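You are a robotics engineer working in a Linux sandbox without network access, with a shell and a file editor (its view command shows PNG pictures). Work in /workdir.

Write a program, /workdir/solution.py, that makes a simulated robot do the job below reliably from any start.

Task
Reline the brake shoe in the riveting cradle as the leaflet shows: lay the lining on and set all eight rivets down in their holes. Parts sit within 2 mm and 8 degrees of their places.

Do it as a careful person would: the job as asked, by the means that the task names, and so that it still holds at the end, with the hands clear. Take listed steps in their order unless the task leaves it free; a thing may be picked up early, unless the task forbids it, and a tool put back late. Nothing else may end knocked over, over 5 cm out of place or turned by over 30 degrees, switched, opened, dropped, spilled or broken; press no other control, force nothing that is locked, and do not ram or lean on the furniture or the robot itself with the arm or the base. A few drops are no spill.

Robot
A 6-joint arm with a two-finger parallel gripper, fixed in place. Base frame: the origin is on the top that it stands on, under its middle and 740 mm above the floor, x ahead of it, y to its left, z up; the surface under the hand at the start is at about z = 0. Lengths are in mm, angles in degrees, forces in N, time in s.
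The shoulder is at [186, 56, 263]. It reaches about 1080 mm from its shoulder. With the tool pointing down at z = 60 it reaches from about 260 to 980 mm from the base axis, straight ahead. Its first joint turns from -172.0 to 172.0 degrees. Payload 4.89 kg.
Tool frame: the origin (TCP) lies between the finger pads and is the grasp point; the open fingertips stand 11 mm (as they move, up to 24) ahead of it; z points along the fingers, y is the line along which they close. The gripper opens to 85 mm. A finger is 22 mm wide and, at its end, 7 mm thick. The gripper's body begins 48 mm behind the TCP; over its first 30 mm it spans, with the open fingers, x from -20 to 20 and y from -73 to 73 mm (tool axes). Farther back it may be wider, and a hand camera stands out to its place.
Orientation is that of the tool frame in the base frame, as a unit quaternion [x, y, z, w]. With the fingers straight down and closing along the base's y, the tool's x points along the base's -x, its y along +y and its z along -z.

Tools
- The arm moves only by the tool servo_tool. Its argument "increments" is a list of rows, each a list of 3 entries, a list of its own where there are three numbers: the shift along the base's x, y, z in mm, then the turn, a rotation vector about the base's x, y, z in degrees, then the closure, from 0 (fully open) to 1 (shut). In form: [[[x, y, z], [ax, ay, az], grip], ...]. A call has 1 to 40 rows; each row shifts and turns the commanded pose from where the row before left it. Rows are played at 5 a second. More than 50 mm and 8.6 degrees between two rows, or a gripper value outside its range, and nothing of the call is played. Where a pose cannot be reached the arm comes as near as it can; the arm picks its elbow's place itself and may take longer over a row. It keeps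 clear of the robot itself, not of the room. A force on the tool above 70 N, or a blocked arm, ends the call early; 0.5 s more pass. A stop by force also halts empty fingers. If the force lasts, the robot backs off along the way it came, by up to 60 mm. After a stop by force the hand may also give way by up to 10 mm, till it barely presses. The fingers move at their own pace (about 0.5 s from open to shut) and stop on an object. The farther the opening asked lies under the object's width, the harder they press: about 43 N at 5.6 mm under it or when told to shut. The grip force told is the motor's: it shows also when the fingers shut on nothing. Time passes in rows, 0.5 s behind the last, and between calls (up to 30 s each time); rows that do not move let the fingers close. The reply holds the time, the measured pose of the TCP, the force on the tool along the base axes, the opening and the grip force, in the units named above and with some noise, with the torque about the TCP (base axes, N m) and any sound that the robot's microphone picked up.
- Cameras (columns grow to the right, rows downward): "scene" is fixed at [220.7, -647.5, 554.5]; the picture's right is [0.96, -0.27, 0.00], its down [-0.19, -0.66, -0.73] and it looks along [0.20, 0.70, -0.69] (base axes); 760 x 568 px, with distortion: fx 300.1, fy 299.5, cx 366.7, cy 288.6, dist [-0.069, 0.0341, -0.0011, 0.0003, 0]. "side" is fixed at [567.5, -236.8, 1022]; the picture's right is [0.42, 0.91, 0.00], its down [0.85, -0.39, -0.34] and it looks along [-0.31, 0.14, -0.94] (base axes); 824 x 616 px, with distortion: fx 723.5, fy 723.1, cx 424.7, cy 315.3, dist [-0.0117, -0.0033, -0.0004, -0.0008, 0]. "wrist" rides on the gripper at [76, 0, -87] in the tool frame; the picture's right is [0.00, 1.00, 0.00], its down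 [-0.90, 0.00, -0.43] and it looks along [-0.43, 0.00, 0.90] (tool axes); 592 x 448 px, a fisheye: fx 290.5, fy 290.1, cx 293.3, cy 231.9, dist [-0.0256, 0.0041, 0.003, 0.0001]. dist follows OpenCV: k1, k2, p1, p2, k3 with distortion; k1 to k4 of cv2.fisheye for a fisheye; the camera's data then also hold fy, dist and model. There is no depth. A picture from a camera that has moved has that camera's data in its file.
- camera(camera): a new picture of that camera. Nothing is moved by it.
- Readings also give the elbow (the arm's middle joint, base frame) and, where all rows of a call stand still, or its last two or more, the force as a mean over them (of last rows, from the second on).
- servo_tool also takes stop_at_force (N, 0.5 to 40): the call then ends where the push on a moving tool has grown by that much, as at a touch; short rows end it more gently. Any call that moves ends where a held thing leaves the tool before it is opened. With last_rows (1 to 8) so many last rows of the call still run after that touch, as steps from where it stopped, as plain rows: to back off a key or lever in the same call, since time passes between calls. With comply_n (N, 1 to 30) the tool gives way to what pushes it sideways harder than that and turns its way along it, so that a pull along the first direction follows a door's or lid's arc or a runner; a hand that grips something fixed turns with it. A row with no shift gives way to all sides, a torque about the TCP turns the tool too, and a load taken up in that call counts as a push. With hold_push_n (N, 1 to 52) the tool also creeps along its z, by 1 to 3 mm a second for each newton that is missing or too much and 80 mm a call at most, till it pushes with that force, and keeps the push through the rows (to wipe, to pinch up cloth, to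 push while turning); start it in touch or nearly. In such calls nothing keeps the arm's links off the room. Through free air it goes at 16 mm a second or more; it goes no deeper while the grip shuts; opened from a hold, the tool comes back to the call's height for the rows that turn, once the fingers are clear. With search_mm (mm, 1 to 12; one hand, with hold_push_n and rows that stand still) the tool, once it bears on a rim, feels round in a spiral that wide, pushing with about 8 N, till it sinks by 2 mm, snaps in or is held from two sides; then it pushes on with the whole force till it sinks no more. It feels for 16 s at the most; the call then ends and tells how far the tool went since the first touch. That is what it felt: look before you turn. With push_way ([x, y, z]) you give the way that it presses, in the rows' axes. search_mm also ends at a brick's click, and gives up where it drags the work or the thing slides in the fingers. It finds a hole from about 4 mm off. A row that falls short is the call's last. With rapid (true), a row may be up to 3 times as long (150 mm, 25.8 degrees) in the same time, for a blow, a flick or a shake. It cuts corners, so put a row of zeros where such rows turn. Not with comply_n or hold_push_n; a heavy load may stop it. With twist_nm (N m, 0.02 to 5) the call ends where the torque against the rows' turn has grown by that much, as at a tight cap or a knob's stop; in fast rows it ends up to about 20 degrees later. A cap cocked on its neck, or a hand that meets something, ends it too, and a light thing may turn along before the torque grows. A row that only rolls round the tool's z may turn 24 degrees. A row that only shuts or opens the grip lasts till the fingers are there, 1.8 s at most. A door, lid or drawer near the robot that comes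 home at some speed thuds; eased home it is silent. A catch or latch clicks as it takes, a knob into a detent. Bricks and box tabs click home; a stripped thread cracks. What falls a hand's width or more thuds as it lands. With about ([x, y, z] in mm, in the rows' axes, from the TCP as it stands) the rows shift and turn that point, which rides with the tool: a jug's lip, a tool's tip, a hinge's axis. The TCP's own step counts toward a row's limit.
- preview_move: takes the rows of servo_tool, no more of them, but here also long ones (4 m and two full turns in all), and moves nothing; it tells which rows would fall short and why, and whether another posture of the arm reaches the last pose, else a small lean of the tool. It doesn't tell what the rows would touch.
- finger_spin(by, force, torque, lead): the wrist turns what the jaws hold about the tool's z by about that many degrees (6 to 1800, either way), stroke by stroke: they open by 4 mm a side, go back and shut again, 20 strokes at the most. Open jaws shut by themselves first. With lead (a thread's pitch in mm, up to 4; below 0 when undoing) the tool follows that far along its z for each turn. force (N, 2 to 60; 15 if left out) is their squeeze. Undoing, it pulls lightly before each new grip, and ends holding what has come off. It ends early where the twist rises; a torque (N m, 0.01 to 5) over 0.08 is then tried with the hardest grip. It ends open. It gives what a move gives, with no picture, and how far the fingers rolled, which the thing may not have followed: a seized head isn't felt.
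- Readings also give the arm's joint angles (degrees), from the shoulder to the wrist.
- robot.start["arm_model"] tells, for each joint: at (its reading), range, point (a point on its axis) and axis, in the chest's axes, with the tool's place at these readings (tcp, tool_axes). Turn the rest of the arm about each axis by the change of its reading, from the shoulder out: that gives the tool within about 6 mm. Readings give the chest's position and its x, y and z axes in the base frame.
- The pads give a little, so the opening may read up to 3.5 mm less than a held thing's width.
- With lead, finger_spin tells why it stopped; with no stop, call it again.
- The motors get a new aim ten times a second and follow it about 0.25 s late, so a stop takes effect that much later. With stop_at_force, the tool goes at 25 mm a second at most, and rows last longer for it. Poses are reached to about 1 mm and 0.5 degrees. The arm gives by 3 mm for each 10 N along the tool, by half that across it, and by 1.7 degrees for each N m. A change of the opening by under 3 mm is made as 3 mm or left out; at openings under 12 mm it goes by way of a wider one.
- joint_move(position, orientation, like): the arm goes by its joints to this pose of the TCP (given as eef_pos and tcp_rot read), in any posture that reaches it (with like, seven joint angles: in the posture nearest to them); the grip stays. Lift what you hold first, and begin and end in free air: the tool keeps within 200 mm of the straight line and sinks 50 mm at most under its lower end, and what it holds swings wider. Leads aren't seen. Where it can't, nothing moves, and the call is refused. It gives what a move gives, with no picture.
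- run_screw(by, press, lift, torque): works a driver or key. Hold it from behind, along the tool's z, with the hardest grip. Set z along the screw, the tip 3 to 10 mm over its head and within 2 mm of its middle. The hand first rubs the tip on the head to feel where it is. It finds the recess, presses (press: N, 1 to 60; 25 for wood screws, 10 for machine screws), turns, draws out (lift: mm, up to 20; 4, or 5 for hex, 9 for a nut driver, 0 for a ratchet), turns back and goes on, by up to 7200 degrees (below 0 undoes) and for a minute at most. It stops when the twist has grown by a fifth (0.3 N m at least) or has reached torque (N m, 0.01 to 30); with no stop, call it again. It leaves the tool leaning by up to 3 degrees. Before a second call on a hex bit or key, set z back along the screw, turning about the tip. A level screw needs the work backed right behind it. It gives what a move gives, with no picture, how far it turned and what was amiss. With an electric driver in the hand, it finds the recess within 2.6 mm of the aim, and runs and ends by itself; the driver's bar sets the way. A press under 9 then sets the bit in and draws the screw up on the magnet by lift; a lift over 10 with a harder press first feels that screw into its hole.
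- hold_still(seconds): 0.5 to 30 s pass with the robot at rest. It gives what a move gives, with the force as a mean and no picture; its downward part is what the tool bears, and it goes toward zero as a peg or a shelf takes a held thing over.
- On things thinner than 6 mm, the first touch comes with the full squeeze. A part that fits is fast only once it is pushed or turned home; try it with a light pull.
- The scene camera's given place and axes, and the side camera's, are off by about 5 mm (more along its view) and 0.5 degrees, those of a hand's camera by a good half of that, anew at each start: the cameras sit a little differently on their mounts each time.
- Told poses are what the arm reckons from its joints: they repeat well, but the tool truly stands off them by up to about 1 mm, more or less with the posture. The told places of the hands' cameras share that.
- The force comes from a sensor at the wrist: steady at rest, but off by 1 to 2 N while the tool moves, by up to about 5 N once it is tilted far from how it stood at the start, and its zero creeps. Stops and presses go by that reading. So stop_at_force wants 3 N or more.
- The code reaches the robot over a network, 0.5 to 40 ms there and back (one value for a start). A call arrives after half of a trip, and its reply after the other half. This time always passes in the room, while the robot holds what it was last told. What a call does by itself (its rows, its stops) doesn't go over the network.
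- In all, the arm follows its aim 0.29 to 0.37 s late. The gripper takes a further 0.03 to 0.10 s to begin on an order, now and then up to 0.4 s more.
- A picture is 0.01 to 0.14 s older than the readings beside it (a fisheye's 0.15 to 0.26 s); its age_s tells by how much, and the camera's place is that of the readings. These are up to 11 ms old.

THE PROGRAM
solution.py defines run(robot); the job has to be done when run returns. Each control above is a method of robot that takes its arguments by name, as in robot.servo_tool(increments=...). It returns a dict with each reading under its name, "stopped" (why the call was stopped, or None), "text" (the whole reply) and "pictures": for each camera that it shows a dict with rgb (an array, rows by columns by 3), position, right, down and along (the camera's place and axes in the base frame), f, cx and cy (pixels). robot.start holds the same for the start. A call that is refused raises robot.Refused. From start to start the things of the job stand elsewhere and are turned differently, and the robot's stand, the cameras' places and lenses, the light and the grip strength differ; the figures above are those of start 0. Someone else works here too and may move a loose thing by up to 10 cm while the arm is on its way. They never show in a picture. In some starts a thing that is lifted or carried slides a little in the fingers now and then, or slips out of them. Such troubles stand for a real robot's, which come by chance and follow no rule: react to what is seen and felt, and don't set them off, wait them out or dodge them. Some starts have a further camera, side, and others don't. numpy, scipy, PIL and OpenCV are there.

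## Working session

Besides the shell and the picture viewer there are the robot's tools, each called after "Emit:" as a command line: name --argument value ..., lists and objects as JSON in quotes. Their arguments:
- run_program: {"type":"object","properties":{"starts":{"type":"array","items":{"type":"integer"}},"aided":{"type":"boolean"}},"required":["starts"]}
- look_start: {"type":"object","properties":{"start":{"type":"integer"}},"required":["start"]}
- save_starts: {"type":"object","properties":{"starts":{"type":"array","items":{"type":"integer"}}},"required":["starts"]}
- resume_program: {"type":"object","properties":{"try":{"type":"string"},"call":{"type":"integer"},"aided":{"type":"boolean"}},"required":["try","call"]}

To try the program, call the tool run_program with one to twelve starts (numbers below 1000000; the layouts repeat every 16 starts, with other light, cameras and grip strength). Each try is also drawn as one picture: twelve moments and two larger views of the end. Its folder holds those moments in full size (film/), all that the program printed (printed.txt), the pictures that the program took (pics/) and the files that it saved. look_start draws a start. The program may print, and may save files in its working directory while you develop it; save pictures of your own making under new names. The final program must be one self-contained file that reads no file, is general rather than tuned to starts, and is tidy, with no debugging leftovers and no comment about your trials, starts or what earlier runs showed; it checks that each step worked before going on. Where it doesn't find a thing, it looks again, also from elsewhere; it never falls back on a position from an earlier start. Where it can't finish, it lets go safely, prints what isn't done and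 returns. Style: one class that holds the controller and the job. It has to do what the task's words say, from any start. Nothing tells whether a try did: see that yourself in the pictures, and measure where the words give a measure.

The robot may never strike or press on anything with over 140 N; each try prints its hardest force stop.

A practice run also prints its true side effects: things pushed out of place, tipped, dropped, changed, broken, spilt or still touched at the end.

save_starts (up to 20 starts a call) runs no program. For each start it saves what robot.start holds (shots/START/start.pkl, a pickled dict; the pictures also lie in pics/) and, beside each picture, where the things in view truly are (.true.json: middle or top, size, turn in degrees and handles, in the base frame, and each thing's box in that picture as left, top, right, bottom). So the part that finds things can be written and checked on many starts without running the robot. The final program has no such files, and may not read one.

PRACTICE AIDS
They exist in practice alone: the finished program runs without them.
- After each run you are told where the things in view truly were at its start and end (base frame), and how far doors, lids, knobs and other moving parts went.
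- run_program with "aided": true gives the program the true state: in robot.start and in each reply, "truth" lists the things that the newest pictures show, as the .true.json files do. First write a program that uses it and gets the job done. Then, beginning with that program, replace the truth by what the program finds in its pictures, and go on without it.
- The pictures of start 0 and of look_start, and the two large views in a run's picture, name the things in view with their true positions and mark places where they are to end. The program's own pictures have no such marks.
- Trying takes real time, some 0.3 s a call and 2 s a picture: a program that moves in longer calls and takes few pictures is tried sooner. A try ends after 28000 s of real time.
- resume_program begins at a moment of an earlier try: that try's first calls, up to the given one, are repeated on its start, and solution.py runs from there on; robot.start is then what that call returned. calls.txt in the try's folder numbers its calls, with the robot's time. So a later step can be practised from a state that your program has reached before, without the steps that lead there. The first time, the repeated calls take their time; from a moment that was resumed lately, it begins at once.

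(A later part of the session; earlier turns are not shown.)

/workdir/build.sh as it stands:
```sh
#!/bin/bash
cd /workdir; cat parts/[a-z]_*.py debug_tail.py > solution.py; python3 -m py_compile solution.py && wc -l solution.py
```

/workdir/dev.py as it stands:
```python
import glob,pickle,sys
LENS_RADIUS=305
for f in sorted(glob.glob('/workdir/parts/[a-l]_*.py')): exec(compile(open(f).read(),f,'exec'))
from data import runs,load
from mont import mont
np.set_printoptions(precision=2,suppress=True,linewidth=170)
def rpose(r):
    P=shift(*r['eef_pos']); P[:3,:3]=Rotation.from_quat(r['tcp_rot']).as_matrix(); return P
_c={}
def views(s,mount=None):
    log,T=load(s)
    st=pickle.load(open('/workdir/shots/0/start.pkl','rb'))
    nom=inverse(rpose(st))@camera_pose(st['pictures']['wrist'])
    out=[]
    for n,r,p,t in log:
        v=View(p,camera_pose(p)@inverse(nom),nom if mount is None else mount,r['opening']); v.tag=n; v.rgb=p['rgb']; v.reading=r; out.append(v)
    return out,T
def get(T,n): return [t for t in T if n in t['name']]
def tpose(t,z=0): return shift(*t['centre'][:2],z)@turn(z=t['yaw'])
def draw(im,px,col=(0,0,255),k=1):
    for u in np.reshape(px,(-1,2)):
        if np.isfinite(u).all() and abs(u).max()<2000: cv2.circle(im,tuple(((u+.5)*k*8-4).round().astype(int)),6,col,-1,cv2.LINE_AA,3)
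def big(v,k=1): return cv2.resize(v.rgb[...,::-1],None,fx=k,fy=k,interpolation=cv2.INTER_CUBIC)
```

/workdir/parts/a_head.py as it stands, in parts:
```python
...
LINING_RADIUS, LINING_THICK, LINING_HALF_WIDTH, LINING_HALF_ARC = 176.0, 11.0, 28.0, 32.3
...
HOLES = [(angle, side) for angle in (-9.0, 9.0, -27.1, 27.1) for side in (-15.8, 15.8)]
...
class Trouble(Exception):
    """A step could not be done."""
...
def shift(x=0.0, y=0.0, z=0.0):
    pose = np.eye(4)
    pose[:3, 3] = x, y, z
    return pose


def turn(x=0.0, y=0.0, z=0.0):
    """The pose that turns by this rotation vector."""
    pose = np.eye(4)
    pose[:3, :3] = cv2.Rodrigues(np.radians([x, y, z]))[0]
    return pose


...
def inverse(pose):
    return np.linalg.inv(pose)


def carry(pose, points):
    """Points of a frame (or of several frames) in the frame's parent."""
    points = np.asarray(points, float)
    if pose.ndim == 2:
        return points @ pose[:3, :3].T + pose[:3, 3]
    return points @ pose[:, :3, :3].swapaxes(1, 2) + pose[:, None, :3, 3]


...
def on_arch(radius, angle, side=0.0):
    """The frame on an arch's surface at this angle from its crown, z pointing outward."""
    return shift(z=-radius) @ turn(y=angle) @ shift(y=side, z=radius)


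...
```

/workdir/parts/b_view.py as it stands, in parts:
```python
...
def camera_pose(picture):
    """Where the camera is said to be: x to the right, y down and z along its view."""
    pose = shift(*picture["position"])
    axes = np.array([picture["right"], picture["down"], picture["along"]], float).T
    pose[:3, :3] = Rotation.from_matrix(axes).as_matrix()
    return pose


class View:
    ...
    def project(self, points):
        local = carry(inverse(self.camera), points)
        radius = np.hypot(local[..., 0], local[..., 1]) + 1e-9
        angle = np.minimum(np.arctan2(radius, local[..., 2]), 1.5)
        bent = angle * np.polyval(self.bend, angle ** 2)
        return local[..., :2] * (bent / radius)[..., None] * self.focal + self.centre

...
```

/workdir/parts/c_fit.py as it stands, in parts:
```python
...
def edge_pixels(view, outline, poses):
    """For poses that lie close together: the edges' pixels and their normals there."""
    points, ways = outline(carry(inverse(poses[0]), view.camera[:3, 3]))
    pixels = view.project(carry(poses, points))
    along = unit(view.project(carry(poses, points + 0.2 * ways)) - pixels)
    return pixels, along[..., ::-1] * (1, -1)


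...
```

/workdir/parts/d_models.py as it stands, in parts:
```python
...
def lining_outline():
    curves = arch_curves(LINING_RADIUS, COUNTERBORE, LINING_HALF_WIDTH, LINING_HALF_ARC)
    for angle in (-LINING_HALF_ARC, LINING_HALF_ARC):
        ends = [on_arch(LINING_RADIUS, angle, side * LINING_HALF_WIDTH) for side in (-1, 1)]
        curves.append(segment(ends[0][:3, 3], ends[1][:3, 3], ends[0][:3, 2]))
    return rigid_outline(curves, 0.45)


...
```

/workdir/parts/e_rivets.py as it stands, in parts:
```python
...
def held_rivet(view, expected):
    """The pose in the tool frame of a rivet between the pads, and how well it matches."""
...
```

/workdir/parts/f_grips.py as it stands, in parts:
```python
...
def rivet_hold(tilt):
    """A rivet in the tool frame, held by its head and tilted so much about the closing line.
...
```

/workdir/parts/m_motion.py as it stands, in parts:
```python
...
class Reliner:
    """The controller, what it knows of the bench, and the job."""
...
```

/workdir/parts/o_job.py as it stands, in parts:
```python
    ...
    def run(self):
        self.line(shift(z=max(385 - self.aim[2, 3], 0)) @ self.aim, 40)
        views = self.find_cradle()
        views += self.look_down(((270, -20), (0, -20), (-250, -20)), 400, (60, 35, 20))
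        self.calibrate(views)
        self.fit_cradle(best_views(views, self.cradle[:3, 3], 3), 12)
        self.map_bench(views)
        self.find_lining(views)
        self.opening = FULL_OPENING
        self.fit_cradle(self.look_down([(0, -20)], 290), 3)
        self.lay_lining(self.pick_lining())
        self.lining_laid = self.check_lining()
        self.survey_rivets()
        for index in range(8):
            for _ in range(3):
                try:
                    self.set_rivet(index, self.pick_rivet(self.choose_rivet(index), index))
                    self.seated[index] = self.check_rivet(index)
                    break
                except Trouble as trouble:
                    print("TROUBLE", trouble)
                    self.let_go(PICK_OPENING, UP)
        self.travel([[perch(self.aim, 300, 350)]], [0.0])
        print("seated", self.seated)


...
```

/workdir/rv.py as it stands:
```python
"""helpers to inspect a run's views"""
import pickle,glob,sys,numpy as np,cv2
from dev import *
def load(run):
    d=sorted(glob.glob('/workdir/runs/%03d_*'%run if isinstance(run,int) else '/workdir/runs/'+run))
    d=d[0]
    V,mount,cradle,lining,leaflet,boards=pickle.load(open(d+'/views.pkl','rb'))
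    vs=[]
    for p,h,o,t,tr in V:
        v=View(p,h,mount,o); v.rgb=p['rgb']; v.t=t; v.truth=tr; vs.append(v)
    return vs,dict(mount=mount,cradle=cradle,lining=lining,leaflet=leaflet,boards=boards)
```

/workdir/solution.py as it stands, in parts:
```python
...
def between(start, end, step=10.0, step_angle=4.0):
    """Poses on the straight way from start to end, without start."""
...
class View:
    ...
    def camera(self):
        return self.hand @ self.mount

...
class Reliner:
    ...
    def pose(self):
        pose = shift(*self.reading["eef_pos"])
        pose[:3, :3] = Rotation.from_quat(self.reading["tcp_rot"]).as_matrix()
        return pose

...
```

```bash
cd /workdir && cat runs/011_start16/notes.txt
```

```text
3 #0 cradle 0.90
13 #3 pads 0.95 [-4.0 -0.6 1.7]
13 #3 cradle fit 0.70 [310.4 -74.8 97.4] -89.91
13 #3 leaflet 1.00
13 #3 board 0.90 0.77 [343.4 -327.0]
13 #3 board 1.00 0.85 [306.2 210.0]
13 #3 lining pattern 0.99
13 #3 lining 0.93 [285.9 213.0 52.1]
18 #4 cradle fit 0.85 [310.0 -74.8 98.0] -89.95
22 #5 lining 0.93 [286.1 213.1 52.5]
35 #6 lining 0.96 [309.3 -74.4 143.8]
38 #6 stopped: stopped in row 10: the force on the tool changed by as much as was asked; the commanded pose now lies on the row's line, as far along as the tool got | open 56.10 at (309.50 -77.60 121.70)
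38 #6 laid at [-0.5 0.2 0.1] (-0.80 -0.80 -2.80)
46 #8 lining 0.97 [309.0 -75.0 109.1]
46 #8 lining off [-0.6 0.1 0.4] [-0.1 0.1 0.1]
65 #15 leaflet 1.00
65 #15 board 0.96 0.83 [342.6 -327.6]
65 #15 board 1.00 0.97 [305.9 210.1]
65 #15 rivets ((0.91 (167.00 -301.00 21.00) 1.00) (0.88 (225.00 -30.00 21.00) 1.00) (0.87 (427.00 -420.00 33.00) 1.00) (0.85 (396.00 -188.00 21.00) 1.00) (0.84 (281.00 -229.00 33.00) 1.00) (0.83 (252.00 -378.00 33.00) 1.00) (0.78 (348.00 -305.00 33.00) 1.00) (0.76 (348.00 -351.00 33.00) 1.00))
70 #16 pick [251.7 -377.5 33.0] match 0.82 [-0.2 0.6 0.0] [0.0 0.0 0.0] cost 5.36 lean 10.00
76 #16 TROUBLE the rivet's head is not between the fingers
81 #17 pick [347.9 -350.5 33.0] match 0.94 [-0.2 -0.1 0.0] [0.0 0.0 0.0] cost 5.22 lean 10.00
91 #18 held 0.50 [0.3 -0.1 -0.1] [0.8 0.3 0.1] lining 0.93 [0.1 0.2 0.4] cost 2.27 lean 9.67
94 #18 set 0 False depth 11.98 (0.00 0.80 0.60) 15.50
99 #19 seat 0 0.00 0.80
99 #19 TROUBLE the arm finds no free way
105 #20 pick [395.8 -188.0 21.0] match 0.76 [0.1 -0.2 0.0] [0.0 0.0 0.0] cost 1.11 lean 0.00
114 #21 held 0.55 [-0.0 -0.1 -0.1] [-0.2 3.1 0.0] lining 0.93 [0.0 0.4 0.6] cost -0.00 lean 9.11
118 #21 set 1 False depth 9.16 (0.30 0.70 0.10) 15.50
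122 #22 seat 1 2.00 0.84
125 #23 pick [281.4 -229.4 33.0] match 0.83 [-0.4 -0.3 0.0] [0.0 0.0 0.0] cost -2.48 lean 0.00
131 #23 TROUBLE the arm fell short of its aim
136 #24 pick [347.6 -304.8 33.0] match 0.82 [-0.4 -0.2 0.0] [0.0 0.0 0.0] cost -2.49 lean 0.00
145 #25 held 0.63 [-2.0 -0.0 -0.2] [-0.0 1.2 -0.0] lining 0.96 [0.2 0.2 0.0] cost -2.98 lean 8.89
147 #26 held 0.63 [-2.2 -0.0 1.9] [-0.2 2.8 0.0] lining 0.95 [-0.0 0.1 0.1] cost -3.10 lean 7.88
150 #27 held 0.57 [0.2 0.0 -0.2] [0.2 0.9 -0.0] lining 0.97 [0.0 0.2 0.1] cost -3.31 lean 5.30
153 #27 set 2 False depth 15.10 (-0.70 -3.00 0.60) 15.50
158 #28 seat 2 1.50 0.98
161 #29 pick [167.1 -301.3 21.0] match 0.92 [-0.0 0.1 0.0] [0.0 0.0 0.0] cost -2.64 lean 0.00
170 #30 held 0.62 [0.3 -0.0 -2.2] [-0.2 -1.1 -0.0] lining 0.98 [1.8 0.7 -0.1] cost -2.89 lean 8.89
172 #31 held 0.61 [0.2 -0.0 -0.2] [-0.0 -0.2 -0.0] lining 0.95 [1.9 0.5 0.1] cost 5.00 lean 9.97
175 #31 set 3 False depth 12.51 (-1.90 -1.50 4.10) 15.50
180 #32 seat 3 2.00 0.99
184 #33 pick [426.7 -420.0 33.0] match 0.88 [-0.1 0.3 0.0] [0.0 0.0 0.0] cost 8.20 lean 20.00
195 #34 held 0.55 [0.4 -0.0 -0.0] [0.0 -2.0 0.0] lining 0.84 [1.7 0.9 -0.3] cost 3.53 lean 13.89
198 #34 stopped: stopped in row 7: the force on the tool changed by as much as was asked; the commanded pose now lies on the row's line, as far along as the tool got | open 15.80 at (296.40 17.10 115.70)
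198 #34 set 4 True depth 11.04 (0.10 0.20 1.60) 15.80
204 #35 seat 4 1.00 0.70
204 #35 TROUBLE the arm finds no free way
208 #35 TROUBLE the arm finds no free way
211 #35 TROUBLE the arm finds no free way
214 #35 TROUBLE the arm finds no free way
218 #35 TROUBLE the arm finds no free way
221 #35 TROUBLE the arm finds no free way
224 #35 TROUBLE the arm finds no free way
228 #35 TROUBLE the arm finds no free way
231 #35 TROUBLE the arm finds no free way
236 #35 cpu 15.80
```

View /workdir/runs/011_start16/film.png

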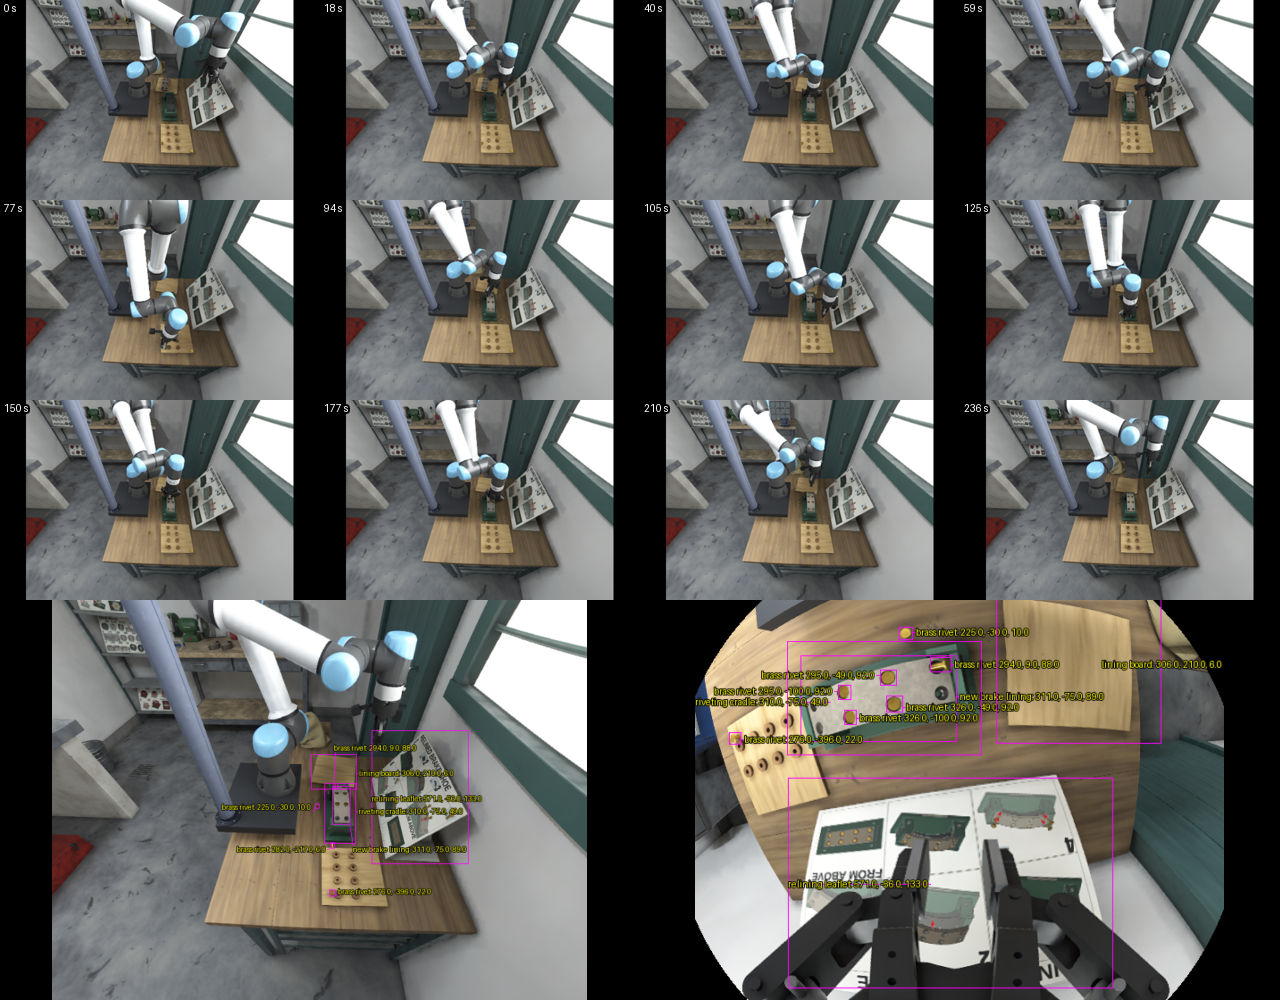

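```bash
cd /workdir && cat >> rv.py <<'EOF'
def crop(v,point,r=60,K=4,draws=(),label=None):
    im=big(v,K)
    for px,col in draws: draw(im,px,col,K)
    c=v.project(np.array(point,float)).round().astype(int)
    im=cv2.copyMakeBorder(im,r*K*2,r*K*2,r*K*2,r*K*2,cv2.BORDER_CONSTANT)
    c=np.clip(c,[-r,-r],[592+r,448+r])
    im=im[(c[1]+r)*K:(c[1]+3*r)*K,(c[0]+r)*K:(c[0]+3*r)*K].copy()
    if label: cv2.putText(im,str(label),(5,20),0,.6,(0,255,0),2)
    return im
def sheet(ims,cols=3,f='v/a.png'):
    while len(ims)%cols: ims=ims+[np.zeros_like(ims[0])]
    cv2.imwrite(f,np.vstack([np.hstack(ims[i:i+cols]) for i in range(0,len(ims),cols)]))
EOF
python3 - <<'EOF'
from rv import *
vs,k=load(11)
L=k['lining']
ims=[]
for i,h in ((18,0),(19,0),(21,1),(22,1),(27,2),(28,2),(31,3),(32,3),(34,4),(35,4)):
    hole=L@on_arch(LINING_RADIUS,*HOLES[h])
    ims.append(crop(vs[i],hole[:3,3]+[0,0,10],55,3,label=f'{i} h{h}'))
ims.append(crop(vs[16],[252,-377,33],55,3,label=16)); ims.append(crop(vs[23],[281,-229,33],55,3,label=23))
sheet(ims,4)
EOF
grep -n -A12 "^[0-9]* 12[3-9]" runs/011_start16/calls.txt | head -20
```

```text
102:102 123.0 s preview_move
103:103 125.4 s servo_tool
104:104 125.4 s camera
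105:105 126.9 s servo_tool
106:106 128.5 s servo_tool
107-107 130.6 s servo_tool
108-108 132.6 s servo_tool
109-109 134.2 s servo_tool
110-110 134.5 s preview_move
111-111 136.2 s servo_tool
112-112 136.2 s camera
113-113 137.7 s servo_tool
114-114 139.3 s servo_tool
115-115 140.9 s servo_tool
116-116 142.8 s servo_tool
117-117 142.8 s preview_move
118-118 145.1 s servo_tool
```

View /workdir/v/a.png

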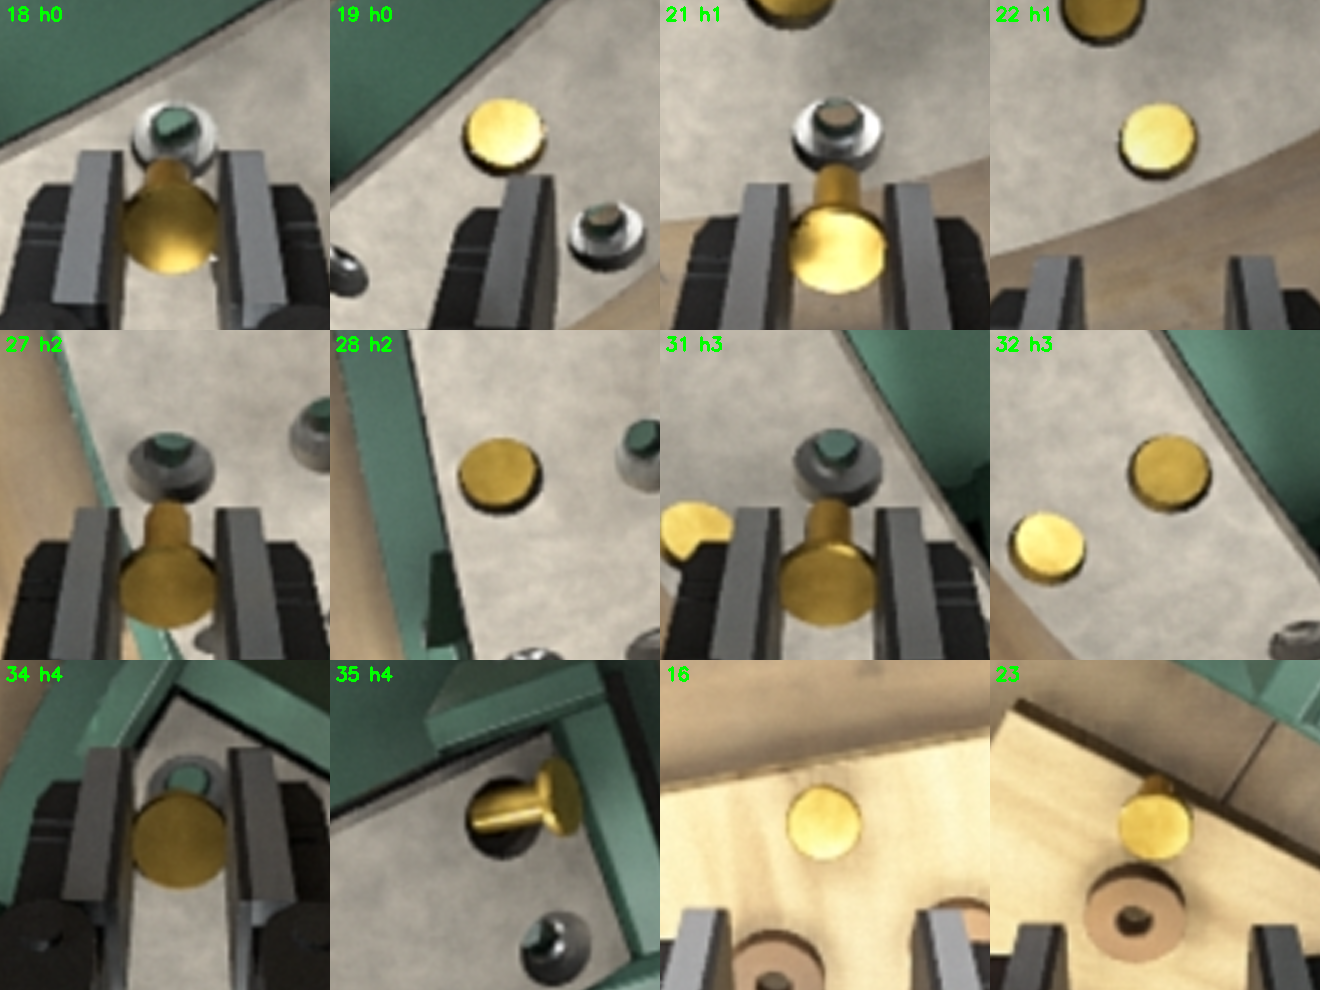

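```bash
cd /workdir && cat > debug_tail.py <<'EOF'


import pickle as _pickle, time as _time, traceback as _tb
_LOG=open('notes.txt','w'); _REP=open('replies.txt','w'); _VIEWS=[]; _ME=[]; _N=[0]
def _f(x):
    if isinstance(x,np.ndarray): return '['+' '.join('%.1f'%v for v in x.ravel())+']'
    if isinstance(x,(float,np.floating)): return '%.2f'%x
    if isinstance(x,(list,tuple)): return '('+' '.join(_f(v) for v in x)+')'
    return str(x)
def note(*a):
    print('%.0fs c%d #%d'%(_ME[0].reading['time_s'],_N[0],len(_VIEWS)-1),*map(_f,a),file=_LOG,flush=True)
class _Spy:
    def __init__(self,robot): self._r=robot; self.start=robot.start; self.Refused=robot.Refused
    def __getattr__(self,name):
        fn=getattr(self._r,name)
        def call(**k):
            _N[0]+=1
            try: r=fn(**k)
            except self._r.Refused as e:
                print('c%d'%_N[0],name,'REFUSED',e,file=_REP,flush=True); raise
            rows=k.get('increments',[])
            print('c%d'%_N[0],name,len(rows),_f(np.sum([x[0] for x in rows],0)) if rows else '',{a:b for a,b in k.items() if a!='increments'},'|',r['text'].replace('\n',' ; ')[:900],file=_REP,flush=True)
            if name=='camera':
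                picture=r['pictures']['wrist']; me=_ME[0]
                _VIEWS.append((picture,camera_pose(picture)@inverse(me.told_mount),me.reading['opening'],me.reading['time_s'],r.get('truth')))
            return r
        return call
_play=Reliner.play
def _play2(self,*a,**k):
    try: return _play(self,*a,**k)
    finally:
        if self.reading['stopped']: note('stopped:',self.reading['stopped'][:70],'| open',self.reading['opening'],'at',self.reading['eef_pos'])
Reliner.play=_play2
_tinit=Trouble.__init__
def _tinit2(self,*a): _tinit(self,*a); note('TROUBLE',*a)
Trouble.__init__=_tinit2
def run(robot):
    me=Reliner(_Spy(robot)); _ME.append(me)
    try: me.run()
    except Exception: note(_tb.format_exc()); print(_tb.format_exc()[-600:])
    finally:
        note('cpu',_time.process_time())
        _pickle.dump((_VIEWS,me.mount,me.cradle,me.lining,me.leaflet,me.boards),open('views.pkl','wb'))
EOF
sed -i 's/                    print("TROUBLE", trouble)/                    pass/; s/print("seated", self.seated)/print("seated", sum(self.seated))/' parts/o_job.py; ./build.sh
```

```text
1342 solution.py
```

Emit:
run_program --starts '[16]' --aided true

```text
start 16: the program ran to its end; ended at 241 s after 201 calls; force stops 0; side effects: none; picture: runs/012_start16/film.png
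truly, at the start (base frame, mm): new brake lining middle [286.0, 213.0, 32.0], turned -98.0 degrees; brass rivet middle [225.0, -30.0, 10.0], turned -107.0 degrees; brass rivet middle [396.0, -188.0, 10.0], turned 53.0 degrees; brass rivet middle [281.0, -229.0, 22.0], turned -98.0 degrees; brass rivet middle [348.0, -305.0, 22.0], turned -90.0 degrees; brass rivet middle [167.0, -301.0, 10.0], turned -59.0 degrees; brass rivet middle [348.0, -351.0, 22.0], turned -90.0 degrees; brass rivet middle [252.0, -377.0, 22.0], turned -80.0 degrees; brass rivet middle [427.0, -420.0, 22.0], turned 135.0 degrees; relining leaflet middle [571.0, -56.0, 133.0], turned -92.0 degrees; riveting cradle middle [310.0, -75.0, 49.0], turned -90.0 degrees; rivet board middle [343.0, -328.0, 10.0], turned -90.0 degrees
truly, at the end (base frame, mm): new brake lining middle [310.0, -75.0, 89.0], turned 90.0 degrees; brass rivet middle [225.0, -30.0, 10.0], turned -107.0 degrees; brass rivet middle [326.0, -49.0, 92.0], turned 41.0 degrees; brass rivet middle [294.0, -101.0, 92.0], turned -102.0 degrees; brass rivet middle [326.0, -101.0, 92.0], turned -56.0 degrees; brass rivet middle [326.0, 6.0, 87.0], turned -27.0 degrees; brass rivet middle [294.0, -1.0, 76.0], turned 11.0 degrees; brass rivet middle [295.0, -50.0, 92.0], turned -101.0 degrees; brass rivet middle [294.0, -149.0, 76.0], turned 78.0 degrees; rivet board middle [343.0, -328.0, 10.0], turned -90.0 degrees; riveting cradle middle [310.0, -75.0, 49.0], turned -90.0 degrees; relining leaflet middle [571.0, -56.0, 133.0], turned -92.0 degrees
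seated 4
```

```bash
cd /workdir; tail -n +17 runs/012_start16/notes.txt | cut -c1-220
```

```text
65s c57 #15 board 0.96 0.84 [342.7 -327.6]
65s c57 #15 board 1.00 0.96 [305.7 210.1]
65s c57 #15 rivets ((0.91 (167.00 -302.00 21.00) 1.00) (0.87 (225.00 -30.00 21.00) 1.00) (0.86 (427.00 -420.00 33.00) 1.00) (0.85 (281.00 -229.00 33.00) 1.00) (0.84 (396.00 -188.00 21.00) 1.00) (0.84 (252.00 -378.00 33.0
70s c60 #16 pick [251.6 -377.8 33.0] match 0.83 [-0.3 -0.6 0.0] [0.0 0.0 0.0] cost 5.35 lean 10.00
81s c67 #17 held 0.53 [-1.3 -0.1 1.8] [0.8 2.7 0.1] lining 0.94 [-0.4 -0.0 -0.1] cost 2.69 lean 9.64
82s c70 #18 held 0.58 [-1.7 0.0 1.8] [0.4 1.4 0.1] lining 0.92 [0.1 0.0 -0.1] cost -2.01 lean 7.67
84s c73 #19 held 0.57 [-1.3 0.0 1.8] [0.2 0.4 0.0] lining 0.89 [0.0 0.3 0.0] cost -0.98 lean 6.91
87s c75 #19 set 0 False depth 13.90 (0.00 0.40 0.40) 15.80
92s c80 #20 seat 0 0.50 0.86
92s c80 #20 TROUBLE the arm finds no free way
98s c85 #21 pick [395.8 -188.1 21.0] match 0.84 [0.2 -0.1 0.0] [0.0 0.0 0.0] cost 1.19 lean 0.00
108s c92 #22 held 0.44 [0.2 0.0 -0.1] [-0.7 3.9 0.0] lining 0.82 [0.1 0.2 -0.2] cost 0.08 lean 9.12
110s c94 #22 stopped: stopped in row 6: the force on the tool changed by as much as was aske | open 15.50 at (324.90 -41.30 135.50)
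110s c94 #22 set 1 True depth 9.82 (0.50 1.30 0.20) 15.50
116s c99 #23 seat 1 0.00 0.72
119s c102 #24 pick [281.0 -229.5 33.0] match 0.84 [-0.2 -0.4 0.0] [0.0 0.0 0.0] cost -2.09 lean 0.00
128s c109 #25 held 0.62 [0.7 -0.1 -0.1] [1.3 -0.8 -0.0] lining 0.93 [0.4 0.2 0.1] cost -3.06 lean 8.88
131s c111 #25 set 2 False depth 13.00 (1.70 -1.10 -0.80) 15.50
136s c116 #26 seat 2 0.00 0.98
139s c119 #27 pick [347.5 -304.7 33.0] match 0.84 [-0.2 -0.3 0.0] [0.0 0.0 0.0] cost -2.75 lean 0.00
148s c126 #28 held 0.61 [1.2 0.0 -0.3] [-1.5 -0.4 -0.0] lining 0.98 [0.2 0.1 -0.3] cost -3.19 lean 8.88
151s c128 #28 set 3 False depth 13.21 (1.70 -0.80 0.20) 15.50
156s c133 #29 seat 3 4.50 0.97
159s c136 #30 pick [348.0 -350.7 33.0] match 0.95 [0.1 -0.1 0.0] [0.0 0.0 0.0] cost 8.33 lean 10.00
170s c143 #31 held 0.55 [0.9 -0.1 1.9] [-0.4 2.7 -0.1] lining 0.83 [0.5 0.2 -0.5] cost 5.79 lean 23.76
172s c146 #32 held 0.59 [0.1 0.1 -0.1] [-0.5 -0.2 -0.1] lining 0.79 [0.9 0.1 -0.3] cost 0.06 lean 26.62
176s c148 #32 set 4 False depth 13.59 (0.50 2.00 1.70) 15.50
181s c153 #33 seat 4 5.00 0.98
185s c156 #34 pick [166.9 -301.6 21.0] match 0.83 [0.1 0.3 0.0] [0.0 0.0 0.0] cost 3.88 lean 0.00
197s c163 #35 held 0.53 [1.5 0.0 -1.8] [-0.1 -1.6 0.0] lining 0.87 [1.1 0.1 -0.5] cost 3.88 lean 27.22
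198s c166 #36 held 0.57 [-0.2 0.0 0.1] [0.0 1.1 -0.0] lining 0.94 [1.0 0.1 -0.6] cost 7.41 lean 27.35
201s c168 #36 stopped: stopped in row 6: the force on the tool changed by as much as was aske | open 15.50 at (326.00 19.80 116.70)
201s c168 #36 set 5 True depth 6.68 (1.30 2.00 1.70) 15.50
206s c173 #37 seat 5 4.00 0.55
211s c176 #38 pick [426.8 -420.0 33.0] match 0.96 [-0.3 0.0 0.0] [0.0 0.0 0.0] cost 2.43 lean 0.00
220s c183 #39 held 0.61 [-2.4 0.0 0.0] [-0.4 1.0 -0.0] lining 0.97 [0.8 -0.4 -0.0] cost 0.52 lean 26.98
221s c186 #40 held 0.60 [-0.1 -0.0 0.1] [-0.1 0.4 -0.0] lining 0.95 [0.7 -0.2 0.2] cost -0.28 lean 26.18
225s c188 #40 set 6 False depth 13.38 (-0.90 -2.30 -1.80) 15.50
230s c193 #41 seat 6 0.00 0.99
230s c193 #41 TROUBLE the arm finds no free way
233s c195 #41 TROUBLE the arm finds no free way
237s c197 #41 TROUBLE the arm finds no free way
241s c201 #41 cpu 15.42
```

```bash
cd /workdir && sed -n '61,66p;93,96p;167,169p;154p;195p' runs/012_start16/replies.txt | cut -c1-900; python3 - <<'EOF'
from rv import *
vs,k=load(12)
print(vs[17].truth[:2])
EOF
```

```text
c61 servo_tool 4 [-7.0 0.5 -38.4] {} | time_s: 71.6 ; eef_pos: [256.1, -379.7, 66.8] ; tcp_rot: [0.089, 0.992, 0.008, -0.088] ; force: [-0.7, 0.5, 0.0] ; moment: [-0.06, -0.09, 0.02] ; opening: 28.4 ; grip_force: 0.0 ; joint angles: [-75.6, 21.0, 0.0, 131.3, 148.2, 99.2, -65.0] ; elbow: [104.9, -146.0, 660.1] ; joints allow a turn about the tool's z of: [240.0, -110.0] ; chest position: [0.1, -0.0, 262.9] ; chest axes: [[1.0, 0.0, 0.0], [0.0, 1.0, 0.0], [0.0, 0.0, 1.0]]
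c62 servo_tool 6 [-2.7 0.5 -15.8] {'stop_at_force': 8} | time_s: 73.4 ; eef_pos: [252.8, -379.0, 50.7] ; tcp_rot: [0.089, 0.992, 0.008, -0.088] ; force: [-0.8, 0.2, 0.3] ; moment: [-0.01, -0.1, 0.01] ; opening: 28.4 ; grip_force: 0.0 ; joint angles: [-76.0, 23.5, 0.0, 132.0, 151.3, 99.2, -65.4] ; elbow: [108.0, -162.9, 653.0] ; joints allow a turn about the tool's z of: [240.0, -110.0] ; chest position: [0.1, -0.0, 262.9] ; chest axes: [[1.0, 0.0, 0.0], [0.0, 1.0, 0.0], [0.0, 0.0, 1.0]]
c63 servo_tool 4 [0.0 0.0 0.0] {} | time_s: 75.0 ; eef_pos: [252.9, -379.0, 50.9] ; tcp_rot: [0.089, 0.992, 0.008, -0.088] ; force: [-0.7, 0.0, 1.0] ; mean force: [-0.64, 0.06, 0.81] ; moment: [0.01, -0.08, 0.01] ; opening: 15.8 ; grip_force: 42.3 ; joint angles: [-76.0, 23.4, 0.0, 132.0, 151.3, 99.2, -65.4] ; elbow: [108.0, -162.3, 653.0] ; joints allow a turn about the tool's z of: [240.0, -110.0] ; chest position: [0.1, -0.0, 262.9] ; chest axes: [[1.0, 0.0, 0.0], [0.0, 1.0, 0.0], [0.0, 0.0, 1.0]]
c64 servo_tool 6 [0.0 0.0 40.0] {} | time_s: 76.9 ; eef_pos: [252.9, -378.8, 90.4] ; tcp_rot: [0.089, 0.992, 0.008, -0.088] ; force: [-0.8, -0.1, -0.6] ; moment: [0.02, -0.1, 0.0] ; opening: 15.8 ; grip_force: 43.1 ; joint angles: [-76.0, 17.1, 0.0, 131.1, 144.0, 99.2, -65.4] ; elbow: [96.9, -119.9, 669.0] ; joints allow a turn about the tool's z of: [240.0, -110.0] ; chest position: [0.1, -0.0, 262.9] ; chest axes: [[1.0, 0.0, 0.0], [0.0, 1.0, 0.0], [0.0, 0.0, 1.0]]
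c65 preview_move 15 [41.5 335.0 42.5] {} | every row is in reach
c66 servo_tool 16 [41.5 339.5 70.5] {} | time_s: 80.9 ; eef_pos: [295.1, -39.6, 161.5] ; tcp_rot: [0.261, 0.961, -0.054, -0.065] ; force: [0.2, 0.9, 0.2] ; mean force: [-0.53, 0.58, 0.05] ; moment: [-0.12, 0.02, 0.0] ; opening: 15.8 ; grip_force: 42.8 ; joint angles: [-34.1, -23.3, 0.0, 151.9, 123.5, 98.3, -3.3] ; elbow: [-75.1, 100.0, 652.9] ; joints allow a turn about the tool's z of: [170.0, -170.0] ; chest position: [0.1, -0.0, 262.9] ; chest axes: [[1.0, 0.0, 0.0], [0.0, 1.0, 0.0], [0.0, 0.0, 1.0]]
c93 servo_tool 2 [-0.5 -0.9 -12.8] {} | time_s: 108.7 ; eef_pos: [324.9, -39.1, 147.6] ; tcp_rot: [0.379, 0.919, -0.093, 0.058] ; force: [0.2, 0.7, 0.7] ; moment: [-0.09, 0.03, -0.02] ; opening: 15.5 ; grip_force: 43.0 ; joint angles: [-28.6, -19.1, 0.0, 157.8, 146.5, 99.9, 15.6] ; elbow: [-59.1, 73.0, 664.9] ; joints allow a turn about the tool's z of: [160.0, -190.0] ; chest position: [0.1, -0.0, 262.9] ; chest axes: [[1.0, 0.0, 0.0], [0.0, 1.0, 0.0], [0.0, 0.0, 1.0]]
c94 servo_tool 7 [0.0 -2.7 -16.8] {'stop_at_force': 8} | time_s: 110.5 ; eef_pos: [324.9, -41.3, 135.5] ; tcp_rot: [0.38, 0.918, -0.093, 0.058] ; force: [0.5, 1.3, 0.2] ; moment: [-0.17, 0.08, -0.02] ; opening: 15.5 ; grip_force: 43.2 ; joint angles: [-29.1, -15.7, 0.0, 158.9, 151.1, 99.8, 15.1] ; elbow: [-36.9, 62.0, 672.0] ; joints allow a turn about the tool's z of: [160.0, -190.0] ; chest position: [0.1, -0.0, 262.9] ; chest axes: [[1.0, 0.0, 0.0], [0.0, 1.0, 0.0], [0.0, 0.0, 1.0]] ; stopped in row 6: the force on the tool changed by as much as was asked; the commanded pose now lies on the row's line, as far along as the tool got
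c95 servo_tool 4 [0.0 0.0 0.0] {} | time_s: 112.2 ; eef_pos: [324.9, -41.3, 135.5] ; tcp_rot: [0.38, 0.918, -0.093, 0.058] ; force: [0.3, 1.2, 0.3] ; mean force: [0.46, 1.2, 0.26] ; moment: [-0.16, 0.06, -0.02] ; opening: 22.4 ; grip_force: 0.0 ; joint angles: [-29.1, -15.7, 0.0, 158.9, 151.1, 99.8, 15.1] ; elbow: [-36.9, 62.0, 672.0] ; joints allow a turn about the tool's z of: [160.0, -190.0] ; chest position: [0.1, -0.0, 262.9] ; chest axes: [[1.0, 0.0, 0.0], [0.0, 1.0, 0.0], [0.0, 0.0, 1.0]]
c96 servo_tool 5 [-0.0 5.1 31.6] {} | time_s: 113.8 ; eef_pos: [324.5, -35.6, 167.4] ; tcp_rot: [0.38, 0.918, -0.093, 0.058] ; force: [0.4, 0.6, 0.0] ; moment: [-0.1, 0.07, -0.03] ; opening: 22.4 ; grip_force: 0.0 ; joint angles: [-27.8, -24.0, 0.0, 155.7, 139.4, 100.0, 16.4] ; elbow: [-89.2, 87.0, 651.1] ; joints allow a turn about the tool's z of: [150.0, -190.0] ; chest position: [0.1, -0.0, 262.9] ; chest axes: [[1.0, 0.0, 0.0], [0.0, 1.0, 0.0], [0.0, 0.0, 1.0]]
c154 preview_move 14 [-150.9 -307.0 -87.6] {} | every row is in reach
c167 servo_tool 2 [0.6 -4.8 -9.7] {} | time_s: 199.2 ; eef_pos: [326.2, 25.5, 127.6] ; tcp_rot: [-0.001, 0.972, -0.233, -0.003] ; force: [1.3, 2.3, 1.6] ; moment: [-0.2, 0.17, -0.09] ; opening: 15.5 ; grip_force: 43.4 ; joint angles: [0.3, -2.9, 0.0, 154.0, 150.5, 117.0, 0.4] ; elbow: [39.0, 7.2, 687.9] ; joints allow a turn about the tool's z of: [170.0, -170.0] ; chest position: [0.1, -0.0, 262.9] ; chest axes: [[1.0, 0.0, 0.0], [0.0, 1.0, 0.0], [0.0, 0.0, 1.0]]
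c168 servo_tool 7 [0.0 -7.8 -15.1] {'stop_at_force': 8} | time_s: 201.0 ; eef_pos: [326.0, 19.8, 116.7] ; tcp_rot: [-0.001, 0.972, -0.233, -0.003] ; force: [1.3, 2.0, 1.7] ; moment: [-0.15, 0.17, -0.1] ; opening: 15.5 ; grip_force: 43.1 ; joint angles: [-0.9, 0.1, 0.0, 155.1, 155.3, 117.0, -1.0] ; elbow: [61.0, 7.1, 688.0] ; joints allow a turn about the tool's z of: [170.0, -170.0] ; chest position: [0.1, -0.0, 262.9] ; chest axes: [[1.0, 0.0, 0.0], [0.0, 1.0, 0.0], [0.0, 0.0, 1.0]] ; stopped in row 6: the force on the tool changed by as much as was asked; the commanded pose now lies on the row's line, as far along as the tool got
c169 servo_tool 4 [0.0 0.0 0.0] {} | time_s: 202.6 ; eef_pos: [326.7, 19.8, 116.5] ; tcp_rot: [-0.001, 0.972, -0.233, -0.003] ; force: [0.9, 1.9, 1.9] ; mean force: [1.09, 1.98, 1.9] ; moment: [-0.14, 0.12, -0.08] ; opening: 22.4 ; grip_force: 0.1 ; joint angles: [-0.9, 0.3, 0.0, 154.9, 155.2, 117.0, -1.0] ; elbow: [62.0, 7.2, 688.0] ; joints allow a turn about the tool's z of: [170.0, -170.0] ; chest position: [0.1, -0.0, 262.9] ; chest axes: [[1.0, 0.0, 0.0], [0.0, 1.0, 0.0], [0.0, 0.0, 1.0]]
c195 servo_tool 5 [0.0 0.0 32.0] {} | time_s: 233.4 ; eef_pos: [252.9, -232.1, 208.3] ; tcp_rot: [0.868, 0.497, 0.002, -0.002] ; force: [-0.1, 0.2, -0.9] ; moment: [-0.03, -0.01, 0.0] ; opening: 28.4 ; grip_force: 0.1 ; joint angles: [-76.8, -22.6, 0.0, 144.0, 121.2, 89.8, 43.6] ; elbow: [29.9, 160.0, 656.0] ; joints allow a turn about the tool's z of: [130.0, -210.0] ; chest position: [0.1, -0.0, 262.9] ; chest axes: [[1.0, 0.0, 0.0], [0.0, 1.0, 0.0], [0.0, 0.0, 1.0]]
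[{'name': 'new brake lining', 'centre': [309.0, -75.0, 89.0], 'size': [188.0, 56.0, 40.0], 'yaw': 90.0, 'tilt': 0, 'foot_top_z': [69.0, 109.0]}, {'name': 'brass rivet', 'centre': [225.0, -30.0, 10.0], 'size': [16.0, 16.0, 21.0], 'yaw': -107.0, 'tilt': 0, 'foot_top_z': [0.0, 21.0]}]
```

```bash
cd /workdir && python3 - <<'EOF'
from rv import *
vs,k=load(12)
L=shift(310,-75,109)@turn(z=-90)
ims=[]
for i,h,tl in ((17,0,10),(19,0,10),(22,1,0),(25,2,0),(28,3,0),(31,4,-10),(32,4,-10),(35,5,0),(36,5,0),(39,6,0),(40,6,0)):
    v=vs[i]
    tr=[t for t in v.truth if 'rivet'==t['name'][-5:]]
    t=min(tr,key=lambda t:np.linalg.norm(np.array(t['centre'])-v.hand[:3,3]))
    loc=carry(inverse(v.hand),t['centre'])
    out=[]
    for tt in (tl,-tl):
        e=rivet_hold(tt); seen,m=held_rivet(v,e)
        out.append((m,tt,seen,e))
    m,tt,seen,e=min(out,key=lambda o:np.linalg.norm(carry(o[3],(0,0,-10.5))-loc))
    print(i,'true',loc,'tilt',t['tilt'],'exp',tt,carry(e,(0,0,-10.5)),'seen',carry(seen,(0,0,-10.5)),'%.2f'%m, 'seen tilt %.1f'%np.degrees(np.arccos((v.hand@seen)[2,2])),[q['centre'] for q in v.truth if 'lining'==q['name'][-6:]])
    ims.append(crop(v,t['centre'],40,4,[(edge_pixels(v,rivet_outline,(v.hand@seen)[None])[0][0],(0,0,255)),(edge_pixels(v,lining_outline(),L[None])[0][0],(255,0,0))],i))
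sheet(ims,4)
EOF
```

```text
17 true [-2.98  0.25 28.45] tilt 10 exp 10 [-3.67  0.   28.48] seen [-4.51 -0.28 30.36] 0.53 seen tilt 8.9 [[309.0, -75.0, 89.0]]
19 true [-3.14 -0.6  28.81] tilt 12 exp 10 [-3.67  0.   28.48] seen [-3.47 -0.28 28.6 ] 0.54 seen tilt 9.2 [[309.0, -75.0, 89.0]]
22 true [ 1.27  0.38 28.71] tilt 8 exp 0 [-0.    0.   28.45] seen [ 0.92  0.15 28.35] 0.44 seen tilt 6.2 [[309.0, -75.0, 89.0]]
25 true [ 0.26  0.43 28.77] tilt 9 exp 0 [-0.    0.   28.45] seen [ 0.55 -0.3  28.33] 0.62 seen tilt 7.8 [[310.0, -75.0, 89.0]]
28 true [ 1.    1.22 28.1 ] tilt 9 exp 0 [-0.    0.   28.45] seen [ 1.1   0.3  28.16] 0.61 seen tilt 8.3 [[309.0, -75.0, 89.0]]
31 true [-2.56  0.01 30.52] tilt 25 exp 10 [-3.67  0.   28.48] seen [-2.3  -0.01 30.47] 0.55 seen tilt 25.3 [[309.0, -75.0, 89.0]]
32 true [-2.1   0.44 30.67] tilt 26 exp 10 [-3.67  0.   28.48] seen [-3.5   0.17 32.26] 0.61 seen tilt 26.7 [[309.0, -75.0, 89.0]]
35 true [-0.18 -0.54 28.99] tilt 27 exp 0 [-0.    0.   28.45] seen [ 1.2   0.03 26.64] 0.53 seen tilt 26.9 [[310.0, -75.0, 89.0]]
36 true [-0.76  0.56 28.95] tilt 27 exp 0 [-0.    0.   28.45] seen [-0.14  0.07 28.48] 0.59 seen tilt 27.2 [[310.0, -75.0, 89.0]]
39 true [-2.71  0.44 28.81] tilt 27 exp 0 [-0.    0.   28.45] seen [-2.27  0.1  28.49] 0.61 seen tilt 28.0 [[310.0, -75.0, 89.0]]
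40 true [-2.75  0.83 28.84] tilt 26 exp 0 [-0.    0.   28.45] seen [-2.21  0.08 28.45] 0.59 seen tilt 27.6 [[310.0, -75.0, 89.0]]
```

View /workdir/v/a.png

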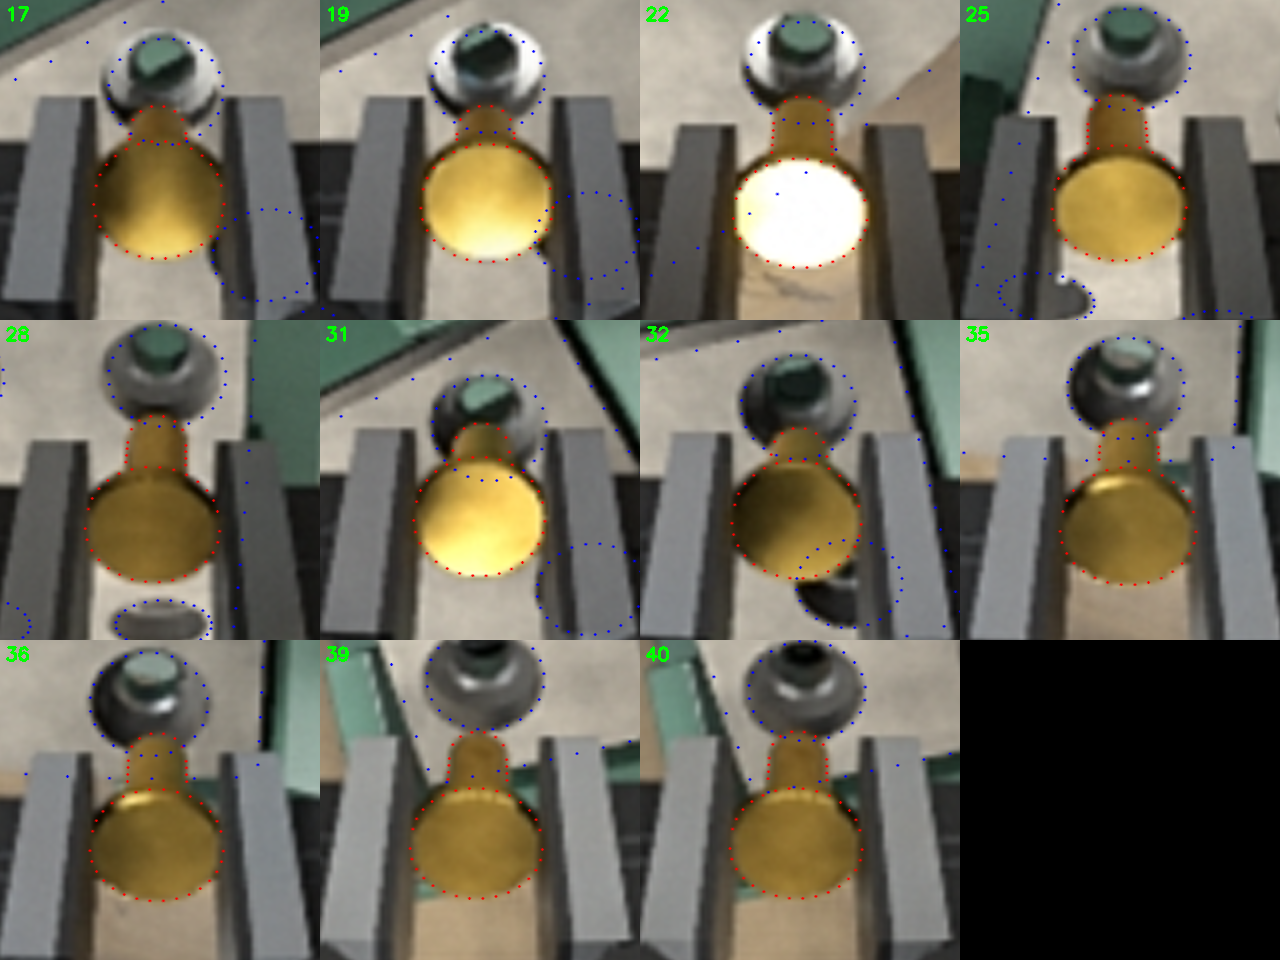

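```bash
cd /workdir && mkdir -p exp && cat > exp/e1.py <<'EOF'

def note(*a): pass
def run(robot):
    np.set_printoptions(precision=1,suppress=True,linewidth=170)
    me=Reliner.__new__(Reliner); me.robot=robot; me.reading=robot.start; me.aim=me.pose(); me.opening=0.0
    L=shift(310,-75,109)@turn(z=-90); hole=L@on_arch(LINING_RADIUS,*HOLES[5])
    out=open('notes.txt','w')
    def inhand():
        r=robot.camera(camera='wrist')
        t=min([t for t in r['truth'] if t['name'].endswith('rivet')],key=lambda t:np.linalg.norm(np.array(t['centre'])-me.pose()[:3,3]))
        return carry(inverse(me.pose()),t['centre']),t['tilt'],[q['centre'] for q in r['truth'] if q['name'].endswith('lining')]
    R=me.aim.copy(); R[:3,3]=0
    def at(ex,ey,depth):
        P=R.copy(); P[:3,3]=carry(hole,(0,0,-depth))-carry(R,(-0.5-ex,0.3-ey,39.3)); return P
    def state():
        tip=carry(me.pose(),(-0.5,0.3,39.3))-hole[:3,3]
        f=np.array(me.reading.get('mean force',me.reading.get('mean_force',me.reading['force'])))
        return 'tip',tip@R[:3,:3],'F',(f-f0)@R[:3,:3]
    def play(poses,rest,**o):
        poses=list(poses)+[poses[-1]]*rest
        me.reading=robot.servo_tool(increments=me.rows(poses),**o); me.aim=poses[-1]
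        if me.reading['stopped']: me.aim=me.pose(); print('  stopped',me.reading['stopped'][:90],file=out)
    print(list(robot.start.keys()),file=out)
    play([at(0,0,-4)],3); f0=np.array(me.reading['force']); print(list(me.reading.keys()),inhand(),file=out)
    for ex,ey in ((0,0),(0,1),(0,-1),(1,0),(-1,0),(0,2),(0,-2),(2,0),(-2,0),(0,3),(3,0),(-3,0)):
        play([at(ex,ey,-2)],1)
        print('offset',ex,ey,file=out)
        for d in (10,13.5):
            play(between(me.aim,at(ex,ey,d),3),3); print('  d',d,*state(),file=out)
        play(between(me.aim,at(ex,ey,-4),5),1)
        if abs(ex)+abs(ey)>1 or ex==-1: print('  inhand',*inhand(),file=out,flush=True)
EOF
cat parts/[a-z]_*.py exp/e1.py > solution.py
```

```text
(no output)
```

Emit:
resume_program --try "012_start16" --call 167 --aided true

```text
start 16: the program ran to its end; ended at 279 s after 58 calls; force stops 0; side effects: rivet is still touched; picture: runs/013_start16/film.png
truly, at the start (base frame, mm): new brake lining middle [286.0, 213.0, 32.0], turned -98.0 degrees; brass rivet middle [225.0, -30.0, 10.0], turned -107.0 degrees; brass rivet middle [396.0, -188.0, 10.0], turned 53.0 degrees; brass rivet middle [281.0, -229.0, 22.0], turned -98.0 degrees; brass rivet middle [348.0, -305.0, 22.0], turned -90.0 degrees; brass rivet middle [167.0, -301.0, 10.0], turned -59.0 degrees; brass rivet middle [348.0, -351.0, 22.0], turned -90.0 degrees; brass rivet middle [252.0, -377.0, 22.0], turned -80.0 degrees; brass rivet middle [427.0, -420.0, 22.0], turned 135.0 degrees; relining leaflet middle [571.0, -56.0, 133.0], turned -92.0 degrees; riveting cradle middle [310.0, -75.0, 49.0], turned -90.0 degrees; rivet board middle [343.0, -328.0, 10.0], turned -90.0 degrees
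truly, at the end (base frame, mm): new brake lining middle [310.0, -75.0, 89.0], turned 90.0 degrees; brass rivet middle [225.0, -30.0, 10.0], turned -107.0 degrees; brass rivet middle [326.0, -49.0, 92.0], turned 39.0 degrees; brass rivet middle [294.0, -100.0, 92.0], turned -101.0 degrees; brass rivet middle [325.0, -100.0, 92.0], turned -56.0 degrees; brass rivet middle [328.0, 12.0, 105.0], turned -34.0 degrees; brass rivet middle [294.0, -1.0, 76.0], turned 10.0 degrees; brass rivet middle [294.0, -49.0, 92.0], turned -101.0 degrees; brass rivet middle [427.0, -420.0, 22.0], turned 135.0 degrees; riveting cradle middle [310.0, -75.0, 49.0], turned -90.0 degrees; lining board middle [306.0, 210.0, 6.0], turned -98.0 degrees; relining leaflet middle [571.0, -56.0, 133.0], turned -92.0 degrees; rivet board middle [343.0, -328.0, 10.0], turned -90.0 degrees
```

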